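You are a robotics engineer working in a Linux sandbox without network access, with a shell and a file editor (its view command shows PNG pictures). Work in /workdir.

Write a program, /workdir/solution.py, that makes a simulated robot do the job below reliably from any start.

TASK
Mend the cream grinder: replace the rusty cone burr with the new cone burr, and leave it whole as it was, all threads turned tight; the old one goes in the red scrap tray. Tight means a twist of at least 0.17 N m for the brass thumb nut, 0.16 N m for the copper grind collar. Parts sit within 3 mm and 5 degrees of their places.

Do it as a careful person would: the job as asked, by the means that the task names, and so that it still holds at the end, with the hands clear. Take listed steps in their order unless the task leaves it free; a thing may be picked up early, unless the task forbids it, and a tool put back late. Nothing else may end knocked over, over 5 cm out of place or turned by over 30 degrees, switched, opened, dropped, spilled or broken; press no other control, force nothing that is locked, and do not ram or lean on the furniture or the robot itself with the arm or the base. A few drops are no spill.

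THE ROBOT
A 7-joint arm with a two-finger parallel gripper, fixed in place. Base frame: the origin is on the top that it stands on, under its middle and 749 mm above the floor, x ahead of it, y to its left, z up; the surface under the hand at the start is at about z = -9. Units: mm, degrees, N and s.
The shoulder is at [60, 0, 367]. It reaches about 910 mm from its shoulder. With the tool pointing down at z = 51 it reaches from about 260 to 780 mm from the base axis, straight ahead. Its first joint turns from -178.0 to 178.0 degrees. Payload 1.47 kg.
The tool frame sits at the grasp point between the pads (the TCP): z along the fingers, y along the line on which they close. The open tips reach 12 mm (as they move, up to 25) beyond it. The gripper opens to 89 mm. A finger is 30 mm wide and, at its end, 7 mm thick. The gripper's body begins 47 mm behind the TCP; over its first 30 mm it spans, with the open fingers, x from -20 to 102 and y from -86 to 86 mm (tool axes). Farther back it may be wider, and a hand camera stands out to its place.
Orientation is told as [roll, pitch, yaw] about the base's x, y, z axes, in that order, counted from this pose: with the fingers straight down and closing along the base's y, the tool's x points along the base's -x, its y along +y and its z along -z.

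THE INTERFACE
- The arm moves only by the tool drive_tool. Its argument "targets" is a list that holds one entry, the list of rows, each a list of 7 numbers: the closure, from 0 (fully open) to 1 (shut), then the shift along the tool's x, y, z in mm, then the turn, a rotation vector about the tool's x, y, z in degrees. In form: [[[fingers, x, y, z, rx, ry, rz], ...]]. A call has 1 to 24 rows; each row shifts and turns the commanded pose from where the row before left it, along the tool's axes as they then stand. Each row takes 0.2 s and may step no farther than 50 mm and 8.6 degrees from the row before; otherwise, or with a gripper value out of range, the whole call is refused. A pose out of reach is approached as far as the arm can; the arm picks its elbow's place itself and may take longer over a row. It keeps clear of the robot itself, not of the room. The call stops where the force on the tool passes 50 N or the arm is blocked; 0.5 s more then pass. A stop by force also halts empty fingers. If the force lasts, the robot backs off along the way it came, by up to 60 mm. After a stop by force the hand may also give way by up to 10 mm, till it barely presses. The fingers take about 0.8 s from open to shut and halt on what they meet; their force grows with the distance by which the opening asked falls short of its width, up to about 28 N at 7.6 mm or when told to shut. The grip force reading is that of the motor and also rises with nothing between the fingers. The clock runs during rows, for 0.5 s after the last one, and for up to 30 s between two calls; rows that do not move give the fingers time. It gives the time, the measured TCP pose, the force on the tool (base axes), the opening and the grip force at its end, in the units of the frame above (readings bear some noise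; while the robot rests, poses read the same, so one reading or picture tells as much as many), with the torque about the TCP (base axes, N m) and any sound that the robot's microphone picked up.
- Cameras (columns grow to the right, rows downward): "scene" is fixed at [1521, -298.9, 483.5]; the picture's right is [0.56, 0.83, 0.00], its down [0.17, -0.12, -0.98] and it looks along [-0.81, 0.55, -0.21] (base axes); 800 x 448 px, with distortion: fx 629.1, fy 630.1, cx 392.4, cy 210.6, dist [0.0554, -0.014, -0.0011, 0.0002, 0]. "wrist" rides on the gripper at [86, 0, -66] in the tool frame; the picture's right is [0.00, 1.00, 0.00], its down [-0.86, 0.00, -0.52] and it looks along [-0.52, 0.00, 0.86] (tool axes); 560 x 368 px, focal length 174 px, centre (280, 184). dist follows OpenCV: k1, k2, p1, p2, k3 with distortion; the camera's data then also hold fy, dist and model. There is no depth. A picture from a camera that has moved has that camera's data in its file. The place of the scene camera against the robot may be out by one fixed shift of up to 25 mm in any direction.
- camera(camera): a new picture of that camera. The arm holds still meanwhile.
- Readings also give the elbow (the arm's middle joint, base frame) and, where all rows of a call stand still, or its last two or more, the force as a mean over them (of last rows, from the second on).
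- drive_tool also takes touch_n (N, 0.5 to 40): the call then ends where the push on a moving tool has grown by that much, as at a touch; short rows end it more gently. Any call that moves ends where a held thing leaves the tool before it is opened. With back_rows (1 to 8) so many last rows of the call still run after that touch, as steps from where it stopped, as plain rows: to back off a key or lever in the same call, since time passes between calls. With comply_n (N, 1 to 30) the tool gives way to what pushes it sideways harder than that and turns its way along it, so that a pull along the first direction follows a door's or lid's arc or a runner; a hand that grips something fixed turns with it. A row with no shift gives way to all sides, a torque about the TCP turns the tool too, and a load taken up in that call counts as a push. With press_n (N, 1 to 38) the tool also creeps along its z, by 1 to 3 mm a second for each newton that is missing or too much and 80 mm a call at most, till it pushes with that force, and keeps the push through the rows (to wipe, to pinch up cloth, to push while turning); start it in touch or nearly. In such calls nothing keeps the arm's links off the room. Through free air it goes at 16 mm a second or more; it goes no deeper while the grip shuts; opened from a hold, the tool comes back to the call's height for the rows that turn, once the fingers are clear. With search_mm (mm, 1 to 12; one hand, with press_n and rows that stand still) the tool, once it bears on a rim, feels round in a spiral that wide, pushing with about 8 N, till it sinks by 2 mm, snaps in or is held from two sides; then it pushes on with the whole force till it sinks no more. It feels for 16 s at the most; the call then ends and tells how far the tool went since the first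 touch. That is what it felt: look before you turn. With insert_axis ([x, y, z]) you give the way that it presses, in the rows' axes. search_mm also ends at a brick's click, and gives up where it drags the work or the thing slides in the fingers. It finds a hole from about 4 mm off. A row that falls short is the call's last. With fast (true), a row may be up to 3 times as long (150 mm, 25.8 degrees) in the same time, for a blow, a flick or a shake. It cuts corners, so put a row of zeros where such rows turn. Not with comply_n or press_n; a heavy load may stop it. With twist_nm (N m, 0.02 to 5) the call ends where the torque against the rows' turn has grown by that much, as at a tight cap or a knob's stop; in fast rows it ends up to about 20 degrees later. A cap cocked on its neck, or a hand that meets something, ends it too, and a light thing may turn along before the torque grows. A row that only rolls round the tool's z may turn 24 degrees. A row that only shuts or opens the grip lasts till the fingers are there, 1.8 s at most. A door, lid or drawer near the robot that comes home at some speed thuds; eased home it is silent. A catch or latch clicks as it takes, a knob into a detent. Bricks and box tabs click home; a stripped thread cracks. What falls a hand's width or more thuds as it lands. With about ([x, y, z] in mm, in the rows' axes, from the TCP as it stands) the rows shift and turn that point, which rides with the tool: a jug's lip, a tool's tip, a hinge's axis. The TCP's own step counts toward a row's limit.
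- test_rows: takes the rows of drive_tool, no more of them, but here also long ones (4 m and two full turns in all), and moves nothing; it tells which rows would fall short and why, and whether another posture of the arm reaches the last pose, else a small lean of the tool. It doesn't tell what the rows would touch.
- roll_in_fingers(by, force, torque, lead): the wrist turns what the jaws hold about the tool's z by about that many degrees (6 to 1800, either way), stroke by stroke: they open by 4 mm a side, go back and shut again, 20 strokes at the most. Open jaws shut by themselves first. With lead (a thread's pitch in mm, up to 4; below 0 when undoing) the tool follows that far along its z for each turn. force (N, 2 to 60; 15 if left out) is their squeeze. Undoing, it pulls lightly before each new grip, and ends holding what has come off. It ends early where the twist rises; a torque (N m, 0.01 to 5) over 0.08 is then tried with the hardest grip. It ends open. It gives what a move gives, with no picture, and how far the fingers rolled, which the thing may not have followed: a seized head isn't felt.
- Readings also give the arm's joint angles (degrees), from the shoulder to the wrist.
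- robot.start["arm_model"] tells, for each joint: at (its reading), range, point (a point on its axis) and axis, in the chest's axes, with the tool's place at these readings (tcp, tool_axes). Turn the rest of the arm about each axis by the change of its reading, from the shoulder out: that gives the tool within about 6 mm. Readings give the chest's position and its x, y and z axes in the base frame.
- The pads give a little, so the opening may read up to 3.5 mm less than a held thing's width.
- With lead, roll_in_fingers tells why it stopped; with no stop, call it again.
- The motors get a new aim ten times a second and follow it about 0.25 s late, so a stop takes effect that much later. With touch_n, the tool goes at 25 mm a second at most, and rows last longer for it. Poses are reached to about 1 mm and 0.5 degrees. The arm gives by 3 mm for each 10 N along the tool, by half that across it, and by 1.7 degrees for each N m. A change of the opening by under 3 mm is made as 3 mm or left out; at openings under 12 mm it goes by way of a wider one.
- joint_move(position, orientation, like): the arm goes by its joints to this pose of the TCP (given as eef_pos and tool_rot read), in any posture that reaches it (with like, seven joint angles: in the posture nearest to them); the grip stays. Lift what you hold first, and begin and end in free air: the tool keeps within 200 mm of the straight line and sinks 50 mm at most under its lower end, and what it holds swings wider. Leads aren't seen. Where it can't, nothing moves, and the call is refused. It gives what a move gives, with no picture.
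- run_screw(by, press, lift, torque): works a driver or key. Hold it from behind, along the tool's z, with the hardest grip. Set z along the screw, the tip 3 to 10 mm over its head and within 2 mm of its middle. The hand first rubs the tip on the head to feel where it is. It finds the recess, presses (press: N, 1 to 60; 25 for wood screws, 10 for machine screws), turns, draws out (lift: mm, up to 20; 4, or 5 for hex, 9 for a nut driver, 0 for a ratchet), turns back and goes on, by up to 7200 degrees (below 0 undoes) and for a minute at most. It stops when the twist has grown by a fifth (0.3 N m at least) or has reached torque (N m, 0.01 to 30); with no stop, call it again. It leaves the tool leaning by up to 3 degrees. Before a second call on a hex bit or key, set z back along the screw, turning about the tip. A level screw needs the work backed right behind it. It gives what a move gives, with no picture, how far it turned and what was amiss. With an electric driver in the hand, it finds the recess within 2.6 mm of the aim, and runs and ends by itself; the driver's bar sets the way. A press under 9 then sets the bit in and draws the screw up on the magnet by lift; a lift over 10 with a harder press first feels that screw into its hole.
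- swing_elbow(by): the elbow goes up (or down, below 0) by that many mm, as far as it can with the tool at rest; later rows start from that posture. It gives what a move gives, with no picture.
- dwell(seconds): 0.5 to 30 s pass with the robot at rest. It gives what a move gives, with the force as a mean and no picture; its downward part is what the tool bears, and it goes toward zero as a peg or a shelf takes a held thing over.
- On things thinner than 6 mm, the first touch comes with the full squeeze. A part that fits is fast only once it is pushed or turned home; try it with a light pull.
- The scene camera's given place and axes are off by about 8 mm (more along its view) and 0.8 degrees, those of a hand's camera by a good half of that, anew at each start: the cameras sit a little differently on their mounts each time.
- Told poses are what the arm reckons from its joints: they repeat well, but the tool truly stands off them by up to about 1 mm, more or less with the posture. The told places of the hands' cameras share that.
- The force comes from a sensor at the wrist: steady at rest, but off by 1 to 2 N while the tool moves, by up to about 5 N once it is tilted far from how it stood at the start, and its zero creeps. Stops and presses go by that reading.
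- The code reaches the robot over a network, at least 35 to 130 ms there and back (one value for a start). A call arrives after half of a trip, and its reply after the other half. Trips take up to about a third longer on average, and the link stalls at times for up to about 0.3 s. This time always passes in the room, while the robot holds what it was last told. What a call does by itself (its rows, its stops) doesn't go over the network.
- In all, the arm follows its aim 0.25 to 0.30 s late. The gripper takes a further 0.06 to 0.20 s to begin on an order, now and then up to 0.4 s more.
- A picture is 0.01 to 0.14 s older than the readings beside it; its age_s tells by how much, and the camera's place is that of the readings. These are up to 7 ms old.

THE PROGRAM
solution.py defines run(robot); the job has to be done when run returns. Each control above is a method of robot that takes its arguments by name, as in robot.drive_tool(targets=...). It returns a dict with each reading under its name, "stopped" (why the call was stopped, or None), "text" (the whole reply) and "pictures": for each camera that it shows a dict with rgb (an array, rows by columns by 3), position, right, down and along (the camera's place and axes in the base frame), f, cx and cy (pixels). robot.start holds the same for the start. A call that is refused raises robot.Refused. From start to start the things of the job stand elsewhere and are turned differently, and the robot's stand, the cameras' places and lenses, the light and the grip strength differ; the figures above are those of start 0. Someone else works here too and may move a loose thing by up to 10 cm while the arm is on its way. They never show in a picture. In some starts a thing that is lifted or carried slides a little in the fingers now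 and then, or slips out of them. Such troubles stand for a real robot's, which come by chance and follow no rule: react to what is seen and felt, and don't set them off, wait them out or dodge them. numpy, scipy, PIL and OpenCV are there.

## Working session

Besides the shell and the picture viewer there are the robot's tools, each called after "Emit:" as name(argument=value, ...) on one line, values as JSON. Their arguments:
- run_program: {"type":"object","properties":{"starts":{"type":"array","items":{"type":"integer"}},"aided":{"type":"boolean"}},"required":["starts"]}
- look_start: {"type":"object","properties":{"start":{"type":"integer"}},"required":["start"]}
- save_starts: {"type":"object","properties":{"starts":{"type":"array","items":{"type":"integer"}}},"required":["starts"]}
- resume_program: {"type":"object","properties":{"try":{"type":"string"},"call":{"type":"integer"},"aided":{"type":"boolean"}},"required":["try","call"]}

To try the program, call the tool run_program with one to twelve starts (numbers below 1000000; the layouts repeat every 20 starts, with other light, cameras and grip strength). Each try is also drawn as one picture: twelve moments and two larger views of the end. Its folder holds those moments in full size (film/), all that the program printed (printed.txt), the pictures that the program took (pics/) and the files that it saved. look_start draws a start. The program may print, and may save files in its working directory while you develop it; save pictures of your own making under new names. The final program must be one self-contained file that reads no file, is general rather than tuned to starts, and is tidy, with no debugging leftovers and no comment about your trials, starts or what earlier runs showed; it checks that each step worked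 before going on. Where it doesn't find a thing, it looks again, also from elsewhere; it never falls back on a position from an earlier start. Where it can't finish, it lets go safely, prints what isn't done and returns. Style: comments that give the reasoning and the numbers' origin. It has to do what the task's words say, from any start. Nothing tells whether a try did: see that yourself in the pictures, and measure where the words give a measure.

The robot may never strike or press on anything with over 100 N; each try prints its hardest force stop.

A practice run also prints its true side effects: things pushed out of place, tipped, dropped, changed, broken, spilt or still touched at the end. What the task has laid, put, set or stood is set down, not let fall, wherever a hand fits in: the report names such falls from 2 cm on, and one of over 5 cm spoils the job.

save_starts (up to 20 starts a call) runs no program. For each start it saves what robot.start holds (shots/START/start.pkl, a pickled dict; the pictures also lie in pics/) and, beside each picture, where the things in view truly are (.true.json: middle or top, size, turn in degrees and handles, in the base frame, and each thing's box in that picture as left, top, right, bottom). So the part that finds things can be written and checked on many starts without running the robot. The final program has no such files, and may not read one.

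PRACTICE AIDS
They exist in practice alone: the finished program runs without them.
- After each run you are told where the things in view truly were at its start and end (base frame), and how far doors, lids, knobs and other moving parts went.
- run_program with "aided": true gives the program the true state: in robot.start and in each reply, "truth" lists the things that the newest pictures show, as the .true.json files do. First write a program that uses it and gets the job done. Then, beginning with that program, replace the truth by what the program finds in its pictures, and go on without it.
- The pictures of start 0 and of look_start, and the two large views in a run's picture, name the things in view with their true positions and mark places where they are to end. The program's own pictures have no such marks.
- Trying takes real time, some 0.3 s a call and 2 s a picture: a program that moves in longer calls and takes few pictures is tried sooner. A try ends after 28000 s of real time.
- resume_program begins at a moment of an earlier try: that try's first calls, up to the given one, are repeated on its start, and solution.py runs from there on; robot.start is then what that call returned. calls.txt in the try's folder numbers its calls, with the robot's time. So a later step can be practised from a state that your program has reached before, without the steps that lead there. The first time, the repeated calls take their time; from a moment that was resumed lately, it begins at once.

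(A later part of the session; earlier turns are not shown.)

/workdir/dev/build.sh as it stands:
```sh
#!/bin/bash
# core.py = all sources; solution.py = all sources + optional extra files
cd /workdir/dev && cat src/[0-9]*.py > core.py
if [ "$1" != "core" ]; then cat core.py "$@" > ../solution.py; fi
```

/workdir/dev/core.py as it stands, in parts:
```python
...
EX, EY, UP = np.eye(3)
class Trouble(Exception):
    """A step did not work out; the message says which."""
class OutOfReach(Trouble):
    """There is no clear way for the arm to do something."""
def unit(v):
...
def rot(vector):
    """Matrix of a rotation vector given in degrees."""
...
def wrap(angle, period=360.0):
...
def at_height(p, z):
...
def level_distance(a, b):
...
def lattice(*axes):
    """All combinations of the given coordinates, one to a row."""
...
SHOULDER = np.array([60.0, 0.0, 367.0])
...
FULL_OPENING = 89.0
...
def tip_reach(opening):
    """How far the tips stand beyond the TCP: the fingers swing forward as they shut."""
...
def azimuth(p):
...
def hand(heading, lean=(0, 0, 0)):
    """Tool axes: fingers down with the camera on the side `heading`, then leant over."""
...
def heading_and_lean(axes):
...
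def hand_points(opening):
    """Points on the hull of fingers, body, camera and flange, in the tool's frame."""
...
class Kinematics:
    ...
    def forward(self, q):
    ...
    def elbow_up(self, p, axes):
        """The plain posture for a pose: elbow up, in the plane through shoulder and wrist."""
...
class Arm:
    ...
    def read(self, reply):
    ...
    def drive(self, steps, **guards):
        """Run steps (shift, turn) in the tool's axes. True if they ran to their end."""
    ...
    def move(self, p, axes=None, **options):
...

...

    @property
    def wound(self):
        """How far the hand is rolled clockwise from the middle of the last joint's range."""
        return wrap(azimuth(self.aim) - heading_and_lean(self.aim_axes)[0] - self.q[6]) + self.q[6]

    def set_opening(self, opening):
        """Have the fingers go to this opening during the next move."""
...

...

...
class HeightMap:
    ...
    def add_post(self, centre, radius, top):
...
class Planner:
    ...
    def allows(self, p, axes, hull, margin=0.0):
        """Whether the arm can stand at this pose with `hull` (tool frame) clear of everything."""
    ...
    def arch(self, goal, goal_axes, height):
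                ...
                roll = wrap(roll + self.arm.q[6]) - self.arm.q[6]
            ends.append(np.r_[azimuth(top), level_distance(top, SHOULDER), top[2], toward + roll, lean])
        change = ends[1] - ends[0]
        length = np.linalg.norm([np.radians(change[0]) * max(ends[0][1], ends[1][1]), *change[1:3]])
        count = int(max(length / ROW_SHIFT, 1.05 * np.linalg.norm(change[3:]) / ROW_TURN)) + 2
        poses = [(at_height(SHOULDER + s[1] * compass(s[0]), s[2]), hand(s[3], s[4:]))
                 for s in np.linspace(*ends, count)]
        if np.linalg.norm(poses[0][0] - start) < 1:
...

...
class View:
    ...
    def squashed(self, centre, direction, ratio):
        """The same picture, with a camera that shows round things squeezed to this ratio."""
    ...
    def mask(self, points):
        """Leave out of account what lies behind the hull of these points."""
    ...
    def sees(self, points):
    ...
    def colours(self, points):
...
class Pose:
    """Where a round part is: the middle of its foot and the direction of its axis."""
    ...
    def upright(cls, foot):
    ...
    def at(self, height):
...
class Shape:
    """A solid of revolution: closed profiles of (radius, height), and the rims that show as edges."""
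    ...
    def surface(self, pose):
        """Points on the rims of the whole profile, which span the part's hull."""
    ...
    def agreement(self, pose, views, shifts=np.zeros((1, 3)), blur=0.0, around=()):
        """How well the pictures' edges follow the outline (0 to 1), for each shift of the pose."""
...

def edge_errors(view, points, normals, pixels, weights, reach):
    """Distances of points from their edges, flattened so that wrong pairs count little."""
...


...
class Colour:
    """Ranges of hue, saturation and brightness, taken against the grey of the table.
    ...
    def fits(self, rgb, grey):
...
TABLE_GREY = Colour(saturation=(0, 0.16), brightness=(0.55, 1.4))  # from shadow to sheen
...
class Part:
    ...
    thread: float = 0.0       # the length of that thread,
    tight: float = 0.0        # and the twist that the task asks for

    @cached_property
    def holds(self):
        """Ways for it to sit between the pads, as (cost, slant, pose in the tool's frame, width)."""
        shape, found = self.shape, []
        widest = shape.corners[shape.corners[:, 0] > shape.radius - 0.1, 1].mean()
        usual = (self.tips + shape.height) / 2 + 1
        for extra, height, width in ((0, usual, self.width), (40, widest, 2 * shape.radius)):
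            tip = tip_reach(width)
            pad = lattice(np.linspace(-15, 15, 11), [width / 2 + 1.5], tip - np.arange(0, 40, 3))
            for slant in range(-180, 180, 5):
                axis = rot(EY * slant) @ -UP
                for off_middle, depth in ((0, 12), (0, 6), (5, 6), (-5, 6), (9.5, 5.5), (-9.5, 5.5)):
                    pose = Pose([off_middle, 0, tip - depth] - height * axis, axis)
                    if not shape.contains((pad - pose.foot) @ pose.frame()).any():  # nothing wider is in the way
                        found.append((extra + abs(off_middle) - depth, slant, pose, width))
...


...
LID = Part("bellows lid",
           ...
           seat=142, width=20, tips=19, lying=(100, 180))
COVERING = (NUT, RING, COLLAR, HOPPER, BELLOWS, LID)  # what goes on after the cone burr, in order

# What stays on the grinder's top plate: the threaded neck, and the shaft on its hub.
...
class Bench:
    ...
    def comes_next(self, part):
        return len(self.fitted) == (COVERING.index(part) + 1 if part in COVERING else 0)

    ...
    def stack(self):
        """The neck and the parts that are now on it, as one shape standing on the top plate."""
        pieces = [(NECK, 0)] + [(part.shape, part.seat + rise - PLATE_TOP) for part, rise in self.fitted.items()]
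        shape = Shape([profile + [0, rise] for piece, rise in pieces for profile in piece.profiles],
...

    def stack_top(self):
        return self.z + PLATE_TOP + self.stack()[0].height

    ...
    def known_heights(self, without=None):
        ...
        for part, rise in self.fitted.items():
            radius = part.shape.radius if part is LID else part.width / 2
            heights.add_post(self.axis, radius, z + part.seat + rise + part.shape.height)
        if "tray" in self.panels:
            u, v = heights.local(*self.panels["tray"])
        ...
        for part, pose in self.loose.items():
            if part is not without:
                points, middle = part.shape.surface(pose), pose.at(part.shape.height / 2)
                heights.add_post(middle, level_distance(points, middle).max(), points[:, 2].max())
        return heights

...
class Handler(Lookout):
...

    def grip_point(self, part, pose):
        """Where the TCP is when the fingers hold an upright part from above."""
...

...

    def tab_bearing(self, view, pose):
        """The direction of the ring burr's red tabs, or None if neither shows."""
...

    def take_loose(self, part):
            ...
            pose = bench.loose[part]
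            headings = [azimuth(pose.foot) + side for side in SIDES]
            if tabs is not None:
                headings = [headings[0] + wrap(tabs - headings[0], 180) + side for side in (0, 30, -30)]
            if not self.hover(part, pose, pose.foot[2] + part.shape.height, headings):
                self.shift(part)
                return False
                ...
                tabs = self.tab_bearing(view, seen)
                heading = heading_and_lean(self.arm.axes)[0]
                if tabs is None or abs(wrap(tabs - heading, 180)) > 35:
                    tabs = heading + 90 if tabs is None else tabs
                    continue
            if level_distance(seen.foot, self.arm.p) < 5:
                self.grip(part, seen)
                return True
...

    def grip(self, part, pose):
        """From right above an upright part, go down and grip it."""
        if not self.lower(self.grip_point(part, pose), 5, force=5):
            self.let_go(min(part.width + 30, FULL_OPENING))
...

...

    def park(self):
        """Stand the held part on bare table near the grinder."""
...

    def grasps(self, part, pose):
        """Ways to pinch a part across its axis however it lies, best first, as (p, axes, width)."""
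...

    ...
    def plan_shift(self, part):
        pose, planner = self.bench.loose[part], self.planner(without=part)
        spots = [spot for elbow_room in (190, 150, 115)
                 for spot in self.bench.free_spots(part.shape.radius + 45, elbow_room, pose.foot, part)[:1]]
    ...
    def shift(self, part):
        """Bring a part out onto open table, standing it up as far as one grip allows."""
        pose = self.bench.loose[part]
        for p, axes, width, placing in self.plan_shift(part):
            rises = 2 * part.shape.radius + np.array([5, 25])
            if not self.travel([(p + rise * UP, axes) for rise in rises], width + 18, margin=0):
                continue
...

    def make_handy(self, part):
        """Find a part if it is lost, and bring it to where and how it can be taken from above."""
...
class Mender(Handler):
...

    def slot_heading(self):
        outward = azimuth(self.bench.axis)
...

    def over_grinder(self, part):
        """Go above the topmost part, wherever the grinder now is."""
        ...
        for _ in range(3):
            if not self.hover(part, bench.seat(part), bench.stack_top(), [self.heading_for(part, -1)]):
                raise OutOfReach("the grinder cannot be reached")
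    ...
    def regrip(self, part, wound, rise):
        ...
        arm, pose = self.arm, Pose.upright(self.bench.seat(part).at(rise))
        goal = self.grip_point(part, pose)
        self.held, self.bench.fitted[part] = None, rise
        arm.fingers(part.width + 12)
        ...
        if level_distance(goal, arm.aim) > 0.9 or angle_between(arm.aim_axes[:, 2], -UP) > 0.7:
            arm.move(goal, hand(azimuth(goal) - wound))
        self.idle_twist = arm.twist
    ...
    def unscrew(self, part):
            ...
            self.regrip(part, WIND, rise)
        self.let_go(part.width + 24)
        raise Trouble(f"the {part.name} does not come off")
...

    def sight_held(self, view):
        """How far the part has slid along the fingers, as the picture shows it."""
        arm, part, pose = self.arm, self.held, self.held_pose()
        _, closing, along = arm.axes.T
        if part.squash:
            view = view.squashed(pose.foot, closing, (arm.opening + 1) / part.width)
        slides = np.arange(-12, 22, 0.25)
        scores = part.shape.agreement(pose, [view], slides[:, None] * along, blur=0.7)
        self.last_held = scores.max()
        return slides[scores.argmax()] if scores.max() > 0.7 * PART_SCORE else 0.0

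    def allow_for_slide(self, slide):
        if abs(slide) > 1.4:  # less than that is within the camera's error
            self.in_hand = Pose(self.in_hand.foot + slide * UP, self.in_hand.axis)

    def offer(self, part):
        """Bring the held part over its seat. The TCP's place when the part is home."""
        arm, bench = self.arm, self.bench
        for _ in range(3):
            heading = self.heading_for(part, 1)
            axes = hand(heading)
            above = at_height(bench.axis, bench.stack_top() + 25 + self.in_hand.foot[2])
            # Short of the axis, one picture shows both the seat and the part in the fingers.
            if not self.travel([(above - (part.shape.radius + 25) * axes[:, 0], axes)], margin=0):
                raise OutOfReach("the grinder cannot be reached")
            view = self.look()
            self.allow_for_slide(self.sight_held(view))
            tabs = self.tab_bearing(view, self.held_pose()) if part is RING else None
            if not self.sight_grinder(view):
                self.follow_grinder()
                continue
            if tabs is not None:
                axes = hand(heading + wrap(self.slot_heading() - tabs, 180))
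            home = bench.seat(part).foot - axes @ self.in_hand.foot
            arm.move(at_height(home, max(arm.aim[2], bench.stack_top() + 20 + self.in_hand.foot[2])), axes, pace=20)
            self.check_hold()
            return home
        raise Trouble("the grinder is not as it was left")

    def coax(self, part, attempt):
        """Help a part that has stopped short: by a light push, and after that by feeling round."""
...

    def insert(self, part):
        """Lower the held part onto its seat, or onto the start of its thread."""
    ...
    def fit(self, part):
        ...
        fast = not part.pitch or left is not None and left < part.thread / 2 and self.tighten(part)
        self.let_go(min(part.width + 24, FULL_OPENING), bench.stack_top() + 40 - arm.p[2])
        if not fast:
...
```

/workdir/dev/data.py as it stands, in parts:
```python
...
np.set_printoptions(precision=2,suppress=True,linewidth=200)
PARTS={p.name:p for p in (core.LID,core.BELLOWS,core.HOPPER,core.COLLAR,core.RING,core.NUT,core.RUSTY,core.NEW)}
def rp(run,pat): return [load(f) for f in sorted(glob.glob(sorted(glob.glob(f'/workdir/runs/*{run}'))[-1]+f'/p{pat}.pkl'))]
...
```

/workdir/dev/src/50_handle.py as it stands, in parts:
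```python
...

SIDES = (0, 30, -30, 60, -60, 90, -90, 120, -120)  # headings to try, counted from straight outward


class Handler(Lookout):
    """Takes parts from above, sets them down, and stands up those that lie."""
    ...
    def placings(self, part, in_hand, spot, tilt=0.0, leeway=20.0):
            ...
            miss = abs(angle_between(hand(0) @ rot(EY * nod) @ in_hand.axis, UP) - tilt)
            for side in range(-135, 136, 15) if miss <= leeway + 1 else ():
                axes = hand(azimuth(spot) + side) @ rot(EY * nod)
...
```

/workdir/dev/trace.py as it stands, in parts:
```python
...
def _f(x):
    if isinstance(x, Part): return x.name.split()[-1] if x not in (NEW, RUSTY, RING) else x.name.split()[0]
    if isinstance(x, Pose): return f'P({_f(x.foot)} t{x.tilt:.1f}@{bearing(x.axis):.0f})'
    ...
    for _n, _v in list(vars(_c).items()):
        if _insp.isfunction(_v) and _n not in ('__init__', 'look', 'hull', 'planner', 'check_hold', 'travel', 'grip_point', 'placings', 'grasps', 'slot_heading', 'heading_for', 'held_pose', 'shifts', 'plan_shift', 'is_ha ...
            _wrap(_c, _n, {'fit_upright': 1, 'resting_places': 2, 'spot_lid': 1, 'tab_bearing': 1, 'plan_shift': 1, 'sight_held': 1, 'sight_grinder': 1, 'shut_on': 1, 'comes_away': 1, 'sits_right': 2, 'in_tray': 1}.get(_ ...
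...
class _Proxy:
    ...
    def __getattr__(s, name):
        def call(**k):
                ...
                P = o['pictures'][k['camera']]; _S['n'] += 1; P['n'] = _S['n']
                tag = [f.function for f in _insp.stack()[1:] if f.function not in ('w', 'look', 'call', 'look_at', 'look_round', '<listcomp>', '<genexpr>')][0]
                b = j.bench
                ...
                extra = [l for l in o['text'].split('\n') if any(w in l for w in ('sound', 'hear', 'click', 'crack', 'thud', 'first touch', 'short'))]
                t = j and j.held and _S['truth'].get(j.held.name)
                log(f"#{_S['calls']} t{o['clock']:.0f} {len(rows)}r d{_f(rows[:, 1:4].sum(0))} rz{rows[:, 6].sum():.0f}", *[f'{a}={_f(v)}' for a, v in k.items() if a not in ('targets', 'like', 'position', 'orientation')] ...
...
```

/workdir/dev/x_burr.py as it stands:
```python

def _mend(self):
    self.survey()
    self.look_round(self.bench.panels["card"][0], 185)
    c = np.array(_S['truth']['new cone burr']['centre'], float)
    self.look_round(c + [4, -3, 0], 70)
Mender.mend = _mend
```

```bash
cd /workdir/dev; cp -r src src_v3; python3 - <<'E'
from ed import *
# --- planner: keep the lean fixed to the heading on the way
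sub('''            ends.append(np.r_[azimuth(top), level_distance(top, SHOULDER), top[2], toward + roll, lean])
''','''            # The lean turns along with the heading, so that what is held at a slant stays upright.
            lean = rot(-UP * heading) @ lean
            ends.append(np.r_[azimuth(top), level_distance(top, SHOULDER), top[2], toward + roll, lean])
''')
sub('''hand(s[3], s[4:]))
''','''hand(s[3], rot(UP * s[3]) @ s[4:]))
''')
# --- shapes
sub('''def edge_errors(view,''','''def stacked(pieces):
    """One shape made of (shape, rise) pieces on a common axis."""
    return Shape([profile + [0, rise] for shape, rise in pieces for profile in shape.profiles],
                 np.vstack([shape.rims + [0, rise] for shape, rise in pieces]))


def edge_errors(view,''')
span('''        pieces = [(NECK, 0)] +''','''    def stack_top''','''        pieces = [(part.shape, part.seat + rise - PLATE_TOP) for part, rise in self.fitted.items()]
        return stacked([(NECK, 0), *pieces]), Pose.upright(self.axis + PLATE_TOP * UP)

''')
sub('''    tight: float = 0.0        # and the twist that the task asks for
''','''    tight: float = 0.0        # and the twist that the task asks for
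    pieces: tuple = ()        # the loose parts that it is piled up from, if any
    slant: float = 0.0        # how far from the vertical the fingers come at it

    @property
    def gape(self):
        """The opening with which the fingers pass over it."""
        return min(self.width + 24, FULL_OPENING)

    def grip(self, pose, heading):
        """The tool's pose, as (p, axes), when the fingers hold the part standing upright at `pose`."""
        axes = hand(heading) @ rot(EY * self.slant)
        # Slanted fingers reach a little past the axis, so that the pads lie along it.
        tips = pose.foot + self.tips * UP + 8 * at_height(axes[:, 2], 0)
        return tips - tip_reach(self.width - 2) * axes[:, 2], axes
''')
sub('''COVERING = (NUT, RING, COLLAR, HOPPER, BELLOWS, LID)  # what goes on after the cone burr, in order
''','''# The soft bellows is best left alone, so it rides on the hopper together with its lid. The pile is
# too tall to be reached over; at a slant of 60 degrees the lid stays 5 mm clear of the hand's body.
PILE = Part("hopper with its bellows and lid",
            stacked([(piece.shape, piece.seat - HOPPER.seat) for piece in (HOPPER, BELLOWS, LID)]), Colour(),
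            seat=168, width=58, tips=21, steady=2, lying=(), pieces=(HOPPER, BELLOWS, LID), slant=60)
COVERING = (NUT, RING, COLLAR, PILE)  # what goes on after the cone burr, in order
RANK = {RUSTY: 0, NEW: 0, NUT: 1, RING: 2, COLLAR: 3, PILE: 4, HOPPER: 4, BELLOWS: 5, LID: 6}
''')
sub('''(COVERING.index(part) + 1 if part in COVERING else 0)''','RANK[part]')
sub('''            radius = part.shape.radius if part is LID else part.width / 2
            heights.add_post(self.axis, radius, z + part.seat + rise + part.shape.height)
''','''            if part is not without:
                radius = part.shape.radius if part is LID else part.width / 2
                heights.add_post(self.axis, radius, z + part.seat + rise + part.shape.height)
''')
# --- handler
span('''    def grip_point(self''','''    def tab_bearing''','''    def grips(self, part, pose, sides=SIDES):
        """Those grips on an upright part, with the hand turned to these sides, for which there is room."""
        planner, hull = self.planner(without=part), hand_points(part.gape)
        if level_distance(pose.foot, self.bench.axis) < 3:  # the map is too coarse for fingers inside the grinder
            hull = hull[hull[:, 2] < -40]
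        grips = [part.grip(pose, azimuth(pose.foot) + side) for side in sides]
        return [(p, axes) for p, axes in grips if planner.allows(p + UP, axes, hull)]  # heights are 1 mm in doubt

    def hover(self, part, pose, top, sides):
        """Go above a part with the fingers ready for it. False if it cannot be taken from above."""
        hull = hand_points(part.gape)
        return self.travel([(at_height(p, top + 12 - (hull @ axes[2]).min()), axes)
                            for p, axes in self.grips(part, pose, sides)], part.gape, margin=4)

''')
sub('''            headings = [azimuth(pose.foot) + side for side in SIDES]
            if tabs is not None:
                headings = [headings[0] + wrap(tabs - headings[0], 180) + side for side in (0, 30, -30)]
            if not self.hover(part, pose, pose.foot[2] + part.shape.height, headings):
''','''            sides = SIDES if tabs is None else wrap(tabs - azimuth(pose.foot), 180) + np.array([0, 30, -30])
            if not self.hover(part, pose, pose.foot[2] + part.shape.height, sides):
''')
sub('''                heading = heading_and_lean(self.arm.axes)[0]
                if tabs is None or abs(wrap(tabs - heading, 180)) > 35:
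                    tabs = heading + 90 if tabs is None else tabs
                    continue
            if level_distance(seen.foot, self.arm.p) < 5:
''','''                if tabs is None or abs(wrap(tabs - self.arm.heading, 180)) > 35:
                    tabs = self.arm.heading + 90 if tabs is None else tabs
                    continue
            if level_distance(seen.foot, pose.foot) < 5:
''')
sub('''self.lower(self.grip_point(part, pose), 5, force=5)''','''self.lower(part.grip(pose, self.arm.heading)[0], 5, force=5)''')
sub('''    @property
    def wound(self):''','''    @property
    def heading(self):
        return heading_and_lean(self.aim_axes)[0]

    @property
    def wound(self):''')
sub('''wrap(azimuth(self.aim) - heading_and_lean(self.aim_axes)[0] - self.q[6])''','''wrap(azimuth(self.aim) - self.heading - self.q[6])''')
span('''    def park(self):''','''    def grasps(self''','''    def peer_under(self, poses):
        """Go near one of these tool poses, to where the camera sees past the held part to what is under it."""
        vantages = []
        for p, axes in poses:
            # From a slanted hand the camera looks straight down on the load, which hides much more.
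            offsets = [(50, 125, 0), (50, -125, 0), (65, 160, 60), (65, -160, 60)] if self.held.slant else [
                (self.held.shape.radius + 25, 0, 0), (25, 0, 0)]
            ahead = unit(at_height(axes[:, 0], 0))
            vantages += [(p - back * ahead + aside * axes[:, 1] + rise * UP, axes) for back, aside, rise in offsets]
        return self.look() if self.travel(vantages, margin=1) else None

    def park(self):
        """Stand the held part on bare table near the grinder."""
        part, bench, planner = self.held, self.bench, self.planner()
        for spot in bench.free_spots(part.shape.radius + 42, 115, bench.axis):
            placings = self.placings(part, self.in_hand, spot, 0, 2) or self.placings(part, self.in_hand, spot, 0, 180)
            placing = next((each for each in placings[:19] if planner.allows(*each, hand_points(part.gape))), None)
            view = placing and self.peer_under([(placing[0] + 40 * UP, placing[1])])
            if not view:
                continue
            view.mask(part.shape.surface(self.held_pose()))
            patch = spot + (part.shape.radius + 10) * lattice(*[np.linspace(-1, 1, 13)] * 2, [0])
            # Something may have been put there since the table was mapped.
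            if TABLE_GREY.fits(view.colours(patch[view.sees(patch)]), bench.grey).mean() > 0.8:
                return self.set_down(*placing)
        raise OutOfReach(f"there is no room to put the {part.name}")

''')
span('''        pose, planner = self.bench.loose[part], self.planner(without=part)
        grip, hull''','''    def make_handy''','''        pose = self.bench.loose[part]
        return pose.tilt < 7 and abs(level_distance(pose.foot, SHOULDER) - 455) < 205 and bool(self.grips(part, pose))

''')
# --- job
span('''    def slot_heading''','''    def over_grinder''','''    def sides_for(self, part, turning):
        """How the hand may be turned at the grinder: wound up for a thread, along the slots for the ring."""
        if part is RING:
            return [wrap(self.bench.yaw + self.slots - azimuth(self.bench.axis), 180)]
        return [turning * WIND] if part.pitch else SIDES

''')
sub('''[self.heading_for(part, -1)]''','''self.sides_for(part, -1)''')
sub('''        goal = self.grip_point(part, pose)
''','''        goal, axes = part.grip(pose, azimuth(pose.foot) - wound)
''')
sub('''            arm.move(goal, hand(azimuth(goal) - wound))''','''            arm.move(goal, axes)''')
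sub('''        self.let_go(part.width + 24)''','''        self.let_go(part.gape)''')
sub('''        self.let_go(min(part.width + 24, FULL_OPENING), bench''','''        self.let_go(part.gape, bench''')
span('''    def sight_held''','''    def insert(self''','''    def sight_held(self, view):
        """How far the upright part has slid down in the fingers, as the picture shows it."""
        arm, part, pose = self.arm, self.held, self.held_pose()
        if part.squash:
            view = view.squashed(pose.foot, arm.axes[:, 1], (arm.opening + 1) / part.width)
        play = np.linspace(-1.5, 1.5, 7) if part.pieces else [0]  # of a pile only the loose lid shows
        shifts = lattice(play, play, np.arange(-22, 12, 0.25))
        scores = part.shape.agreement(pose, [view], shifts, blur=0.7)
        self.last_held = scores.max(), shifts[scores.argmax()]
        return -shifts[scores.argmax(), 2] if scores.max() > 0.7 * PART_SCORE else 0.0

    def allow_for_slide(self, slide):
        if abs(slide) > 1.4:  # less than that is within the camera's error
            self.in_hand = Pose(self.in_hand.at(-slide), self.in_hand.axis)

    def offer(self, part):
        """Bring the held part over its seat. The TCP's place when the part is home."""
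        arm, bench = self.arm, self.bench
        for _ in range(3):
            above = at_height(bench.axis, bench.stack_top() + 25)
            view = self.peer_under([(above - axes @ self.in_hand.foot, axes)
                                    for _, axes in self.grips(part, bench.seat(part), self.sides_for(part, 1))])
            if not view:
                raise OutOfReach("the grinder cannot be reached")
            self.allow_for_slide(self.sight_held(view))
            tabs = self.tab_bearing(view, self.held_pose()) if part is RING else None
            if not self.sight_grinder(view):
                self.follow_grinder()
                continue
            turn = 0 if tabs is None else wrap(bench.yaw + self.slots - tabs, 180)
            axes = part.grip(bench.seat(part), arm.heading + turn)[1]
            home = bench.seat(part).foot - axes @ self.in_hand.foot
            clear = home[2] + bench.stack_top() + 20 - bench.seat(part).foot[2]
            arm.move(at_height(home, max(arm.aim[2], clear)), axes, pace=20)
            self.check_hold()
            return home
        raise Trouble("the grinder is not as it was left")

    def coax(self, part, attempt):
        """Help a part that has stopped short: by a light push, and after that by feeling round."""
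        arm, still, down = self.arm, [np.zeros(6)] * 3, (-self.arm.aim_axes[2]).tolist()
        if attempt:
            arm.drive(still, press_n=7, search_mm=3, insert_axis=down)
        elif part is RING:  # rocking lets its tabs find the slots
            arm.drive(still + [np.r_[np.zeros(5), turn] for turn in [1.0] * 4 + [-1.0] * 8 + [1.0] * 4], press_n=4)
        else:
            arm.drive(still, press_n=5, insert_axis=down)
        self.lower(arm.aim - 45 * UP, 45)
        self.check_hold()

''')
E
grep -n 'grip_point\|heading_for\|slot_heading\|width + 24' src/*.py; ./build.sh core; python3 - <<'E'
from data import *
import core
from core import *
for run in ['018_start%d'%i for i in (4,8,13,14,15,16,17,18)]+['016_start12','016_start19','016_start11','014_start1','014_start3','014_start6','014_start7']:
    P=rp(run,'*over_grinder')[0]; j=job_at(run,P['n']); b=j.bench; b.fitted=dict.fromkeys((RUSTY,*COVERING),0.)
    G=j.grips(PILE,b.seat(PILE))
    print(run,int(level_distance(b.axis,SHOULDER)),[int(round(wrap(heading_and_lean(a)[0]-azimuth(b.axis)))) for p,a in G], j.arm.chain.elbow_up(*G[0]).round())
print(j.arm.chain.low,j.arm.chain.high)
E
```

```text
src/30_things.py:44:        return min(self.width + 24, FULL_OPENING)
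018_start4 482 [0, 30, -30, 60, -60, 90, -90, 120, -120] [ 26.  28.  -0. 159.  -0. -67.   0.]
018_start8 537 [0, 30, -30, 60, -60, 90, -90, 120, -120] [ -3.  29.   0. 150.  -0. -59.  -0.]
018_start13 513 [0, 30, -30, 60, -60, 90, -90, 120, -120] [ 76.  29.  -0. 154.   0. -62.   0.]
018_start14 463 [30, -30, 60, -60, 90, -90, 120, -120] [ -13.    5.   17.  150.  121.   43. -157.]
018_start15 491 [0, 30, -30, 60, -60, 90, -90, 120, -120] [-26.  29.  -0. 157.   0. -66.   0.]
018_start16 462 [30, -30, 60, -60, 90, -90, 120, -120] [  38.    4.   17.  151.  121.   43. -156.]
018_start17 510 [0, 30, -30, 60, -60, 90, -90, 120, -120] [-24.  29.   0. 154.  -0. -63.  -0.]
018_start18 469 [30, -30, 60, -60, 90, -90, 120, -120] [ -65.    5.   17.  149.  121.   42. -155.]
016_start12 466 [30, -30, 60, -60, 90, -90, 120, -120] [   7.    4.   17.  150.  120.   43. -155.]
016_start19 455 [30, -30, 60, -60, 90, -90, 120, -120] [  13.    2.   15.  152.  120.   43. -155.]
016_start11 449 [30, -30, 60, -60, 90, -90, 120, -120] [  15.    2.   15.  153.  120.   44. -156.]
014_start1 529 [0, 30, -30, 60, -60, 90, -90, 120, -120] [ 47.  30.  -0. 151.  -0. -60.  -0.]
014_start3 567 [0, 30, -30, 60, -60, 90, -90] [ 55.  32.   0. 144.   0. -56.   0.]
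014_start6 438 [30, -30, 60, -60, 90, -90, 120, -120] [  38.    2.   15.  155.  121.   45. -157.]
014_start7 557 [0, 30, -30, 60, -60, 90, -90, 120, -120] [ 22.  31.   0. 146.  -0. -56.  -0.]
[-175. -116. -175.   -3. -175.  -95. -175.] [175. 118. 175. 181. 175. 178. 175.]
```

```bash
cd /workdir/dev; python3 - <<'E'
from data import *
import core
from core import *
for run in ['014_start6','014_start3']:
    P=rp(run,'*over_grinder')[0]; j=job_at(run,P['n']); b=j.bench; b.fitted=dict.fromkeys((RUSTY,*COVERING),0.)
    print(j.arm.chain.forward(np.zeros(7))[2].round().tolist())
    for z in (0,168,270):
      for s in (30,50,70,90,110,130):
        p,a=PILE.grip(Pose.upright(b.axis+z*UP),azimuth(b.axis)+s); q=j.arm.chain.elbow_up(p,a)
        print(run,z,s,None if q is None else q.round())
E
```

```text
[[60.0, 0.0, 367.0], [60.0, 0.0, 367.0], [60.0, -0.0, 660.0], [113.0, -0.0, 660.0], [35.0, -0.0, 1003.0], [35.0, -0.0, 1003.0], [-41.0, -0.0, 1100.0]]
014_start6 0 30 None
014_start6 0 50 None
014_start6 0 70 [  15.   51.   26.  123.   61.   44. -160.]
014_start6 0 90 [  25.   54.   19.  109.   43.   60. -153.]
014_start6 0 110 [  35.   60.   13.   93.   31.   76. -152.]
014_start6 0 130 [  45.   68.    8.   74.   22.   91. -157.]
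014_start6 168 30 [  38.    2.   15.  155.  121.   45. -157.]
014_start6 168 50 [  25.    9.   19.  146.   90.   53. -151.]
014_start6 168 70 [  22.   18.   20.  133.   65.   62. -146.]
014_start6 168 90 [  27.   28.   16.  118.   47.   74. -144.]
014_start6 168 110 [  35.   37.   12.  101.   35.   88. -146.]
014_start6 168 130 [  44.   46.    8.   83.   25.  102. -151.]
014_start6 270 30 [  51.  -19.    4.  157.  104.   38. -130.]
014_start6 270 50 [  31.  -10.   12.  148.   81.   60. -131.]
014_start6 270 70 [  24.    3.   15.  133.   63.   73. -134.]
014_start6 270 90 [  27.   16.   14.  117.   48.   85. -136.]
014_start6 270 110 [  35.   27.   11.   99.   37.   99. -140.]
014_start6 270 130 [  44.   38.    7.   81.   27.  113. -147.]
[[60.0, 0.0, 367.0], [60.0, 0.0, 367.0], [60.0, -0.0, 660.0], [112.0, -0.0, 660.0], [35.0, 0.0, 1002.0], [35.0, 0.0, 1002.0], [-41.0, -0.0, 1099.0]]
014_start3 0 30 [ -22.   99.   63.  127.   13.  -27. -117.]
014_start3 0 50 [  -2.   66.   45.  111.   73.   21. -157.]
014_start3 0 70 [  12.   62.   28.   99.   53.   46. -142.]
014_start3 0 90 [  21.   69.   19.   77.   39.   68. -138.]
014_start3 0 110 [  31.   87.   15.   39.   29.   96. -136.]
014_start3 0 130 None
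014_start3 168 30 [  13.   23.   35.  129.  119.   29. -157.]
014_start3 168 50 [  11.   28.   30.  123.   83.   41. -140.]
014_start3 168 70 [  15.   36.   23.  109.   59.   58. -133.]
014_start3 168 90 [  21.   46.   17.   88.   44.   77. -131.]
014_start3 168 110 [  29.   62.   13.   59.   34.  100. -132.]
014_start3 168 130 None
014_start3 270 30 [  31.    4.   17.  132.  105.   32. -130.]
014_start3 270 50 [  19.   12.   21.  124.   79.   50. -125.]
014_start3 270 70 [  17.   23.   20.  109.   60.   67. -124.]
014_start3 270 90 [  22.   36.   16.   87.   46.   86. -125.]
014_start3 270 110 [  29.   54.   13.   56.   37.  108. -125.]
014_start3 270 130 None
```

```bash
cd /workdir/dev; python3 - <<'E'
from ed import *
sub('''SIDES = (0, 30, -30, 60, -60, 90, -90, 120, -120)  # headings to try, counted from straight outward


''','')
sub('''    def grips(self, part, pose, sides=SIDES):
''','''    def sides(self, part):
        """Headings of the hand to try for a part, counted from straight outward."""
        if not part.slant:
            return sorted(range(-135, 136, 15), key=abs)
        # A slanted hand works across the arm, where the wrist is well bent; loaded, it cannot change sides.
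        return [side for side in (80, -80, 100, -100, 60, -60, 120, -120) if not self.held or side * self.arm.wound < 0]

    def grips(self, part, pose, sides):
''')
sub('''            sides = SIDES if tabs is None else wrap(tabs - azimuth(pose.foot), 180) + np.array([0, 30, -30])
''','''            sides = self.sides(part) if tabs is None else wrap(tabs - azimuth(pose.foot), 180) + np.array([0, 30, -30])
''')
sub('''for side in range(-135, 136, 15) if miss''','''for side in self.sides(part) if miss''')
sub('''        return pose.tilt < 7 and abs(level_distance(pose.foot, SHOULDER) - 455) < 205 and bool(self.grips(part, pose))
''','''        return (pose.tilt < 7 and abs(level_distance(pose.foot, SHOULDER) - 455) < 205
                and bool(self.grips(part, pose, self.sides(part))))
''')
sub('''if part.pitch else SIDES''','''if part.pitch else self.sides(part)''')
s=open('trace.py').read()
s=s.replace("'allow_for_slide', 'follow')","'allow_for_slide', 'follow', 'sides', 'grips', 'sides_for', 'peer_under')")
s=s.replace("x not in (NEW, RUSTY, RING) else x.name.split()[0]","x not in (NEW, RUSTY, RING, PILE) else 'pile' if x is PILE else x.name.split()[0]")
s=s.replace("_S['truth'].get(j.held.name)","_S['truth'].get((j.held.pieces or [j.held])[0].name)")
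s=s.replace("'look_round', '<listcomp>'","'look_round', 'peer_under', '<listcomp>'")
open('trace.py','w').write(s)
s=open('data.py').read(); s=s.replace("core.RUSTY,core.NEW)","core.RUSTY,core.NEW,core.PILE)"); open('data.py','w').write(s)
open('x_pile.py','w').write('''
def _mend(self):
    self.survey()
    for i in range(4):
        self.persist(self.take_off, PILE); self.persist(self.fit, PILE)
    self.withdraw(); return []
Mender.mend = _mend
''')
E
head -5 src/50_handle.py; ./build.sh trace.py x_pile.py
```

```text
# ---------------------------------------------------------------- picking up and setting down

class Handler(Lookout):
    """Takes parts from above, sets them down, and stands up those that lie."""
```

Emit:
run_program(starts=[6,3], aided=true)

```text
start 6: the program ran to its end; ended at 252 s after 130 calls; force stops 0; side effects: none; picture: runs/034_start6/film.png
truly, at the start (base frame, mm): cream grinder middle [219.0, 420.0, 82.0], turned -144.0 degrees; new cone burr middle [231.0, 113.0, 18.0], turned 130.0 degrees; dosing hopper middle [231.0, 404.0, 182.0], turned -144.0 degrees; bellows middle [231.0, 404.0, 218.0], turned -144.0 degrees; bellows lid middle [231.0, 404.0, 246.0], turned -144.0 degrees; copper grind collar middle [231.0, 404.0, 151.0], turned -144.0 degrees; red scrap tray top [439.0, 524.0, -5.0], turned -128.0 degrees
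truly, at the end (base frame, mm): cream grinder middle [219.0, 420.0, 82.0], turned -144.0 degrees; new cone burr middle [231.0, 113.0, 18.0], turned 130.0 degrees; dosing hopper middle [230.0, 405.0, 182.0], turned -142.0 degrees; bellows middle [230.0, 405.0, 218.0], turned -141.0 degrees; bellows lid middle [231.0, 405.0, 246.0], turned -142.0 degrees; copper grind collar middle [231.0, 404.0, 151.0], turned -144.0 degrees; red scrap tray top [439.0, 524.0, -5.0], turned -128.0 degrees
The grinder is mended.

start 3: the program crashed; ended at 335 s after 167 calls; force stops 0; side effects: burr bellows is still touched; burr lid is still touched; picture: runs/034_start3/film.png
truly, at the start (base frame, mm): cream grinder middle [392.0, 446.0, 84.0], turned 22.0 degrees; new cone burr middle [562.0, 369.0, 20.0], turned 63.0 degrees; dosing hopper middle [385.0, 464.0, 184.0], turned 22.0 degrees; bellows middle [385.0, 464.0, 220.0], turned 22.0 degrees; bellows lid middle [385.0, 464.0, 248.0], turned 22.0 degrees; copper grind collar middle [385.0, 464.0, 154.0], turned 22.0 degrees; red scrap tray top [158.0, 438.0, -3.0], turned 13.0 degrees
truly, at the end (base frame, mm): cream grinder middle [392.0, 446.0, 84.0], turned 22.0 degrees; new cone burr middle [562.0, 369.0, 20.0], turned 63.0 degrees; dosing hopper middle [386.0, 464.0, 184.0], turned 13.0 degrees; bellows middle [400.0, 461.0, 271.0], turned 122.0 degrees; bellows lid middle [397.0, 462.0, 303.0], turned 124.0 degrees; brass thumb nut middle [385.0, 464.0, 172.0], turned 22.0 degrees; copper grind collar middle [385.0, 464.0, 154.0], turned 22.0 degrees; red scrap tray top [158.0, 438.0, -3.0], turned 13.0 degrees; red t-shirt middle [344.0, 668.0, 15.0], its own corners (two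 of the hem, then the upper outer ends) [[369.0, 618.0, -4.0], [338.0, 672.0, -5.0], [404.0, 703.0, -6.0], [230.0, 620.0, -5.0]], the middle of its top edge [307.0, 712.0, -5.0], 22% lying open; spare part card middle [611.0, 374.0, 5.0], turned -6.0 degrees; red scrap tray middle [158.0, 438.0, 6.0], turned 13.0 degrees; grinder leaflet middle [709.0, 583.0, 126.0], turned 5.0 degrees
Trying again: the hopper with its bellows and lid does not sit right.
Trying again: there is nothing to bear the hopper with its bellows and lid.
Trying again: the grinder is not as it was left.
Traceback (most recent call last):
  File "solution.py", line 2017, in run
    try: _run(_Proxy(robot))
         ~~~~^^^^^^^^^^^^^^^
  File "solution.py", line 1946, in run
    undone = Mender(robot).mend()
  File "solution.py", line 2023, in _mend
    self.persist(self.take_off, PILE); self.persist(self.fit, PILE)
                                       ~~~~~~~~~~~~^^^^^^^^^^^^^^^^
  File "solution.py", line 1894, in persist
    return step(*part)
  File "solution.py", line 1973, in w
    try: r = fn(self, *a, **k)
             ~~^^^^^^^^^^^^^^^
  File "solution.py", line 1875, in fit
    self.insert(part)
    ~~~~~~~~~~~^^^^^^
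  File "solution.py", line 1973, in w
    try: r = fn(self, *a, **k)
             ~~^^^^^^^^^^^^^^^
  File "solution.py", line 1803, in insert
    home = self.offer(part)
  File "solution.py", line 1973, in w
    try: r = fn(self, *a, **k)
             ~~^^^^^^^^^^^^^^^
  File "solution.py", line 1777, in offer
    self.follow_grinder()
    ~~~~~~~~~~~~~~~~~~~^^
  File "solution.py", line 1973, in w
    try: r = fn(self, *a, **k)
             ~~^^^^^^^^^^^^^^^
  File "solution.py", line 1323, in follow_grinder
    raise Trouble("the grinder is not as it was left")
<run_path>.Trouble: the grinder is not as it was left
```

```bash
cd /workdir/dev; python3 lg.py 034_start6 '=survey' 62 | cut -c1-190; echo; python3 lg.py 034_start3 '=survey' 400 -q | grep -v 'pic\|^>o\|^>g\|^>park\|^>set\|^>ins\|^>take_l' | cut -c1-170 | head -90
```

```text
=survey [4.8 -2.6 4.5 0 -0.3 0.2] [230.1 404.4 -8.4] 215.83 (tray, [434.1 520.4 -8.4], 52.50) (card, [266.1 134.4 -8.4], 65) (leaflet, [272.1 8.4 -8.4], 234.17)
>take_off pile
>over_grinder pile
#18 t34 d[-34.1 -4.2 -20.7] rz33 | [240.2 397.7 292.6] H(147.1 l32.5,50.5) F [0.1 -0.7 -0.2] T-0.09 o82.0
#19 pic 8 over_grinder
=fit_upright -> (P([229.9 404.1 133.6]), 0.43)
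=sight_grinder True [230 404.2 -8.4] 216.33
>grip pile P([230 404.2 159.6])
#20 t39 d[-83.4 -0.1 48.2] tn=6 | [240.2 397.8 196.1] H(147.2 l32.4,50.6) F [0 -0.6 0.1] T-0.08 o82.0
#21 t40 d[-4.3 -0.2 2.5] tn=5 | [240.1 398 191.2] H(147.3 l32.4,50.6) F [0 -1 -0.1] T-0.12 o82.0
#22 t42 d[0 0 0] | [240 397.9 191.3] H(147.2 l32.4,50.6) F [0.1 -1 0.1] T-0.10 o57.6
=shut_on P([-21.5 0 26] t119.9@-0) None 27.90
#23 t44 d[36.2 0 -20.9] | [240.3 397.1 232.6] H(147.2 l32.4,50.5) F [0.5 -1.1 -1.4] T-0.11 o57.6  true[230, 404, 224] tilt0
>park
#24 t49 d[-229.4 49.2 -57.8] rz-9 | [413.6 373.8 62.7] H(165.4 l14.8,58.0) F [0.8 -0.8 -1.1] T-0.07 o57.6  true[402, 377, 53] tilt0
#25 pic 9 park
>set_down [333.7 265.4 23.3] H(165.7 l14.8,58.1)
#26 t52 d[14.8 -124.9 49.4] | [334.1 265.4 50.6] H(165.9 l14.5,58.1) F [0.4 -0.8 -1] T-0.11 o57.6  true[323, 268, 42] tilt0
#27 t54 d[-19.6 0 11.5] tn=4 | [334.2 266.2 28.3] H(166 l14.4,58.3) F [0.3 -0.8 -0.9] T-0.09 o57.6  true[323, 269, 19] tilt0
#28 t56 d[-14.5 -0.9 8.8] tn=3 | [334 266 23.2] H(165.9 l14.5,58.2) F [0.6 -0.7 0.7] T-0.05 o57.6 row 6: touch true[323, 269, 14] tilt0
#29 t58 d[0 0 0] | [333.9 266 23.2] H(165.9 l14.5,58.2) F [0.5 -0.5 0.6] T-0.06 o88.8
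#30 t59 d[30.3 0 -17.5] | [333.8 265.8 58.6] H(165.9 l14.5,58.2) F [0.5 -0.7 0.1] T-0.09 o88.8
>fit pile
>take_loose pile
#31 t60 d[57.5 0.5 -33.7] | [334.1 265.5 125] H(165.5 l14.9,58.1) F [0.6 -0.4 0.2] T-0.06 o82.0
#32 pic 10 take_loose
=fit_upright -> (P([322.2 268.7 -8.3]), 0.51)
>grip pile P([322.2 268.7 -8.4])
#33 t65 d[-83.4 0 48.5] tn=6 | [334.9 265.8 28.3] H(165.5 l14.9,58.1) F [0.6 -0.8 0.2] T-0.08 o82.0
#34 t67 d[-3.8 -0.3 3.4] tn=5 | [334 266 23.3] H(165.5 l14.9,58.1) F [0.5 -0.8 -0.2] T-0.08 o82.0
#35 t69 d[0 0 0] | [334.1 265.9 23.2] H(165.5 l15,58.1) F [0.5 -0.8 0.1] T-0.08 o57.6
=shut_on P([-21.4 0 26.3] t120.0@-0) None 27.60
#36 t70 d[21.7 0 -12.5] | [333.7 265.1 47.9] H(165.5 l15,58.0) F [0.6 -1 -1.3] T-0.12 o57.6  true[322, 268, 39] tilt0
>insert pile
>offer pile
#37 t75 d[193.3 196.5 -35] rz9 | [350.8 475 234] H(147.3 l32.8,50.3) F [0.4 -1 -1.4] T-0.11 o57.6  true[341, 482, 225] tilt0
#38 pic 11 offer
=sight_held P([-21.4 0 26.3] t120.0@-0) -0.50 (0.38, [1 -0.5 0.5])
=fit_upright -> (P([229.8 404.5 133.6]), 0.42)
=sight_grinder True [229.9 404.4 -8.4] 216.33
#39 t77 d[25.4 -124.9 43.8] | [240.5 397.9 233.1] H(147.5 l32.2,50.5) F [0.2 -0.9 -1.1] T-0.09 o57.6  true[231, 404, 224] tilt0
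#40 t79 d[-17.6 0 10.1] tn=4 | [240.7 398.1 212.8] H(147.5 l32.2,50.5) F [0.2 -0.7 -1.5] T-0.07 o57.6  true[231, 405, 204] tilt0
#41 t82 d[-26.5 -0.6 15.8] tn=3 | [240.8 398.5 191.8] H(147.1 l32.5,50.3) F [-0.1 -1 -0.2] T-0.06 o57.6 row 16: touch true[231, 405, 183] tilt0
#42 t84 d[0 0 0] | [240.8 398.4 191.8] H(147.1 l32.5,50.3) F [-0.1 -0.7 -0.2] T-0.07 o82.0
#43 t86 d[94.2 0 -54.4] | [240.3 398.2 301.2] H(147 l32.6,50.2) F [-0.1 -1.1 -0.1] T-0.13 o82.0
#44 pic 12 fit
=fit_upright -> (P([230.5 404.6 133.6]), 0.43)
=sight_grinder True [230.3 404.5 -8.4] 216.08
=sits_right True 0.51 [0.1 0.2 1.4] 0.17
>take_off pile
>over_grinder pile
#45 t88 d[-7 0.4 3.6] | [241.2 398.1 292.8] H(147.1 l32.5,50.3) F [-0.2 -0.7 0.2] T-0.10 o82.0
#46 pic 13 over_grinder
=fit_upright -> (P([230.5 404.5 133.7]), 0.44)
=sight_grinder True [230.4 404.5 -8.4] 216.08
>grip pile P([230.4 404.5 159.6])
#47 t93 d[-83.4 -0.1 48.3] tn=6 | [241.2 397.9 196.4] H(147.1 l32.6,50.4) F [0.2 -1 -0.2] T-0.11 o82.0
#48 t94 d[-4 -0.3 3] tn=5 | [240.3 398.4 191.6] H(147 l32.6,50.2) F [0 -0.7 -0.1] T-0.08 o82.0
#49 t96 d[0 0 0] | [240.4 398.3 191.6] H(147 l32.6,50.2) F [0 -0.9 0.3] T-0.08 o57.6

=survey [-1 -1.5 0.2 -0.1 0.1 0.2] [385.1 464.6 -6.2] 22.50 (tray, [163.1 440.6 -6.2], 12.50) (card, [609.1 376.6 -6.2], -5.83) (leaflet, [717.1 486.6 -6.2], 4.17)
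>take_off pile
=fit_upright -> (P([385.4 464.6 135.8]), 0.49)
=sight_grinder True [385.3 464.6 -6.2] 21.50
=shut_on P([-21.1 0 25.8] t119.9@0) None 27.20
#28 t58 d[-14.8 -0.7 8.3] tn=3 | [293.4 308.6 25.9] H(134.6 l43.1,41.9) F [0.1 -0.2 0] T0.01 o57.8 row 5: touch true[286, 316, 16] tilt1
>fit pile
=fit_upright -> (P([286 316.4 -6.2]), 0.59)
=shut_on P([-21.2 0 26.6] t119.9@-0) None 27.70
=sight_held P([-21.2 0 26.6] t119.9@-0) 0.50 (0.38, [0 0 -0.5])
=fit_upright -> (P([385.2 464.9 135.8]), 0.49)
=sight_grinder True [385.3 464.8 -6.2] 21.50
#42 t88 d[-26.4 -0.4 16] tn=3 | [394.4 456 193.8] H(135.2 l42.3,42.6) F [0.3 -0.2 0.2] T0.03 o57.8 row 17: touch true[386, 464, 184] tilt0
=fit_upright -> (P([385.7 464.9 135.8]), 0.51)
=sight_grinder True [385.5 464.9 -6.2] 21.25
=sits_right True 0.60 [0.5 -0.1 0.6] 0.28
>take_off pile
=fit_upright -> (P([385.5 464.7 135.8]), 0.49)
=sight_grinder True [385.5 464.8 -6.2] 21.25
=shut_on P([-21.6 0 26.5] t120.0@-0) None 28.30
#56 t116 d[-14.5 -0.9 9] tn=3 | [293.6 307.4 25.4] H(134.4 l42.9,42.0) F [0 -0.1 0.2] T0.02 o57.8 row 6: touch true[285, 316, 16] tilt0
>fit pile
=fit_upright -> (P([285 316.9 -6.2]), 0.60)
=shut_on P([-21.3 0 26.4] t120.0@0) None 27.80
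=sight_held P([-21.3 0 26.4] t120.0@0) 1.25 (0.37, [0 0 -1.2])
=fit_upright -> (P([385.5 464.9 135.8]), 0.53)
=sight_grinder True [385.5 464.8 -6.2] 21.25
#70 t146 d[-26.6 0.3 15.8] tn=3 | [393.7 456.3 193.9] H(134.9 l42.6,42.4) F [0.1 -0.2 0.2] T0.03 o57.1 row 16: touch true[386, 464, 184] tilt0
=fit_upright -> (P([385.8 464.6 135.8]), 0.51)
=sight_grinder True [385.7 464.7 -6.2] 21.50
=sits_right True 0.56 [0.1 0.2 0.4] 0.23
>take_off pile
=fit_upright -> (P([385.6 464.8 135.8]), 0.50)
=sight_grinder True [385.6 464.8 -6.2] 21.50
=shut_on P([-22 0 25.3] t119.9@-0) None 27.80
#84 t174 d[-14.1 -0.1 9.5] tn=3 | [293.1 308.9 27] H(134.4 l43,42.0) F [0.1 0.3 0] T0.04 o56.8 row 5: touch true[286, 316, 17] tilt2
>fit pile
=fit_upright -> (P([285.7 316.5 -6.2]), 0.59)
=shut_on P([-21.6 0 27.2] t120.2@0) None 27.80
=sight_held P([-21.6 0 27.2] t120.2@0) 0 (0.17, [1.5 1.5 1.5])
=fit_upright -> (P([385.6 464.8 135.8]), 0.54)
=sight_grinder True [385.6 464.8 -6.2] 21.50
#98 t203 d[-26.6 0.3 15.8] tn=3 | [393.5 456.3 200.1] H(135.3 l42.2,42.5) F [-1.1 1.3 0.4] T0.05 o56.8 row 13: touch true[386, 464, 190] tilt0
=sight_held P([-21.6 0 27.2] t120.2@0) 0 (0.17, [1.5 1.5 2])
>coax pile 0
#101 t206 d[-32.7 0.6 17.8] tn=3 | [393.4 456.1 194.4] H(135.3 l42.4,42.6) F [-1.2 1.9 0.4] T0.06 o56.8 row 4: touch true[386, 464, 184] tilt0
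=sight_held P([-21.6 0 27.2] t120.2@0) 0 (0.18, [1.5 1.5 2.2])
=fit_upright -> (P([389 468.5 135.8]), 0.40)
=sight_grinder True [389 468.5 -6.2] 21.25
=sits_right False 0.61 [0 -1 4.3] 0.71
=sits_right False 0.43 [-4.2 -4.7 4] 4.58
!!fit Trouble('the hopper with its bellows and lid does not sit right')
>fit pile
>find pile
>examine pile [389 468.5 178.7]
=resting_places pile -> ((0.52, P([378.2 454.4 166.8] t12.1@54)), (0.33, P([384.1 463 165] t2.5@35)), (0.24, P([392.2 441.5 166.4] t18.5@98)), (0.21, P([361.8 470.3 168.2
>shift pile
=shut_on P([-11.2 0 71.1] t170.1@0) None 27.20
!!set_down Trouble('there is nothing to bear the hopper with its bellows and lid')
>fit pile
=sight_held P([-11.2 0 71.1] t170.1@0) 0.50 (0.36, [0.5 -0.5 -0.5])
=fit_upright -> (P([386.1 463.7 135.8]), 0.15)
=sight_grinder False [389 468.5 -6.2] 21.25
>follow_grinder
=fit_upright -> (P([385.1 464.9 135.8]), 0.33)
=fit_upright -> (P([384.9 464.7 135.7]), 0.32)
!!follow_grinder Trouble('the grinder is not as it was left')
>fit pile
=sight_held P([-11.2 0 71.1] t170.1@0) 0.50 (0.37, [0.5 0 -0.5])
=fit_upright -> (P([385.7 464 135.8]), 0.17)
=sight_grinder False [389 468.5 -6.2] 21.25
>follow_grinder
=fit_upright -> (P([385.2 464.8 135.8]), 0.32)
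=fit_upright -> (P([385 464.8 135.7]), 0.33)
=sight_held P([-11.2 0 71.1] t170.1@0) 1 (0.35, [0 0.5 -1])
=fit_upright -> (P([386.1 465.1 135.8]), 0.13)
=sight_grinder False [385 464.8 -6.2] 24.17
>follow_grinder
=fit_upright -> (P([385.1 464.8 135.8]), 0.33)
=fit_upright -> (P([384.9 464.8 135.7]), 0.33)
!!follow_grinder Trouble('the grinder is not as it was left')
Traceback (most recent call last):
File "solution.py", line 2017, in run
try: _run(_Proxy(robot))
~~~~^^^^^^^^^^^^^^^
File "solution.py", line 1946, in run
undone = Mender(robot).mend()
File "solution.py", line 2023, in _mend
self.persist(self.take_off, PILE); self.persist(self.fit, PILE)
~~~~~~~~~~~~^^^^^^^^^^^^^^^^
```

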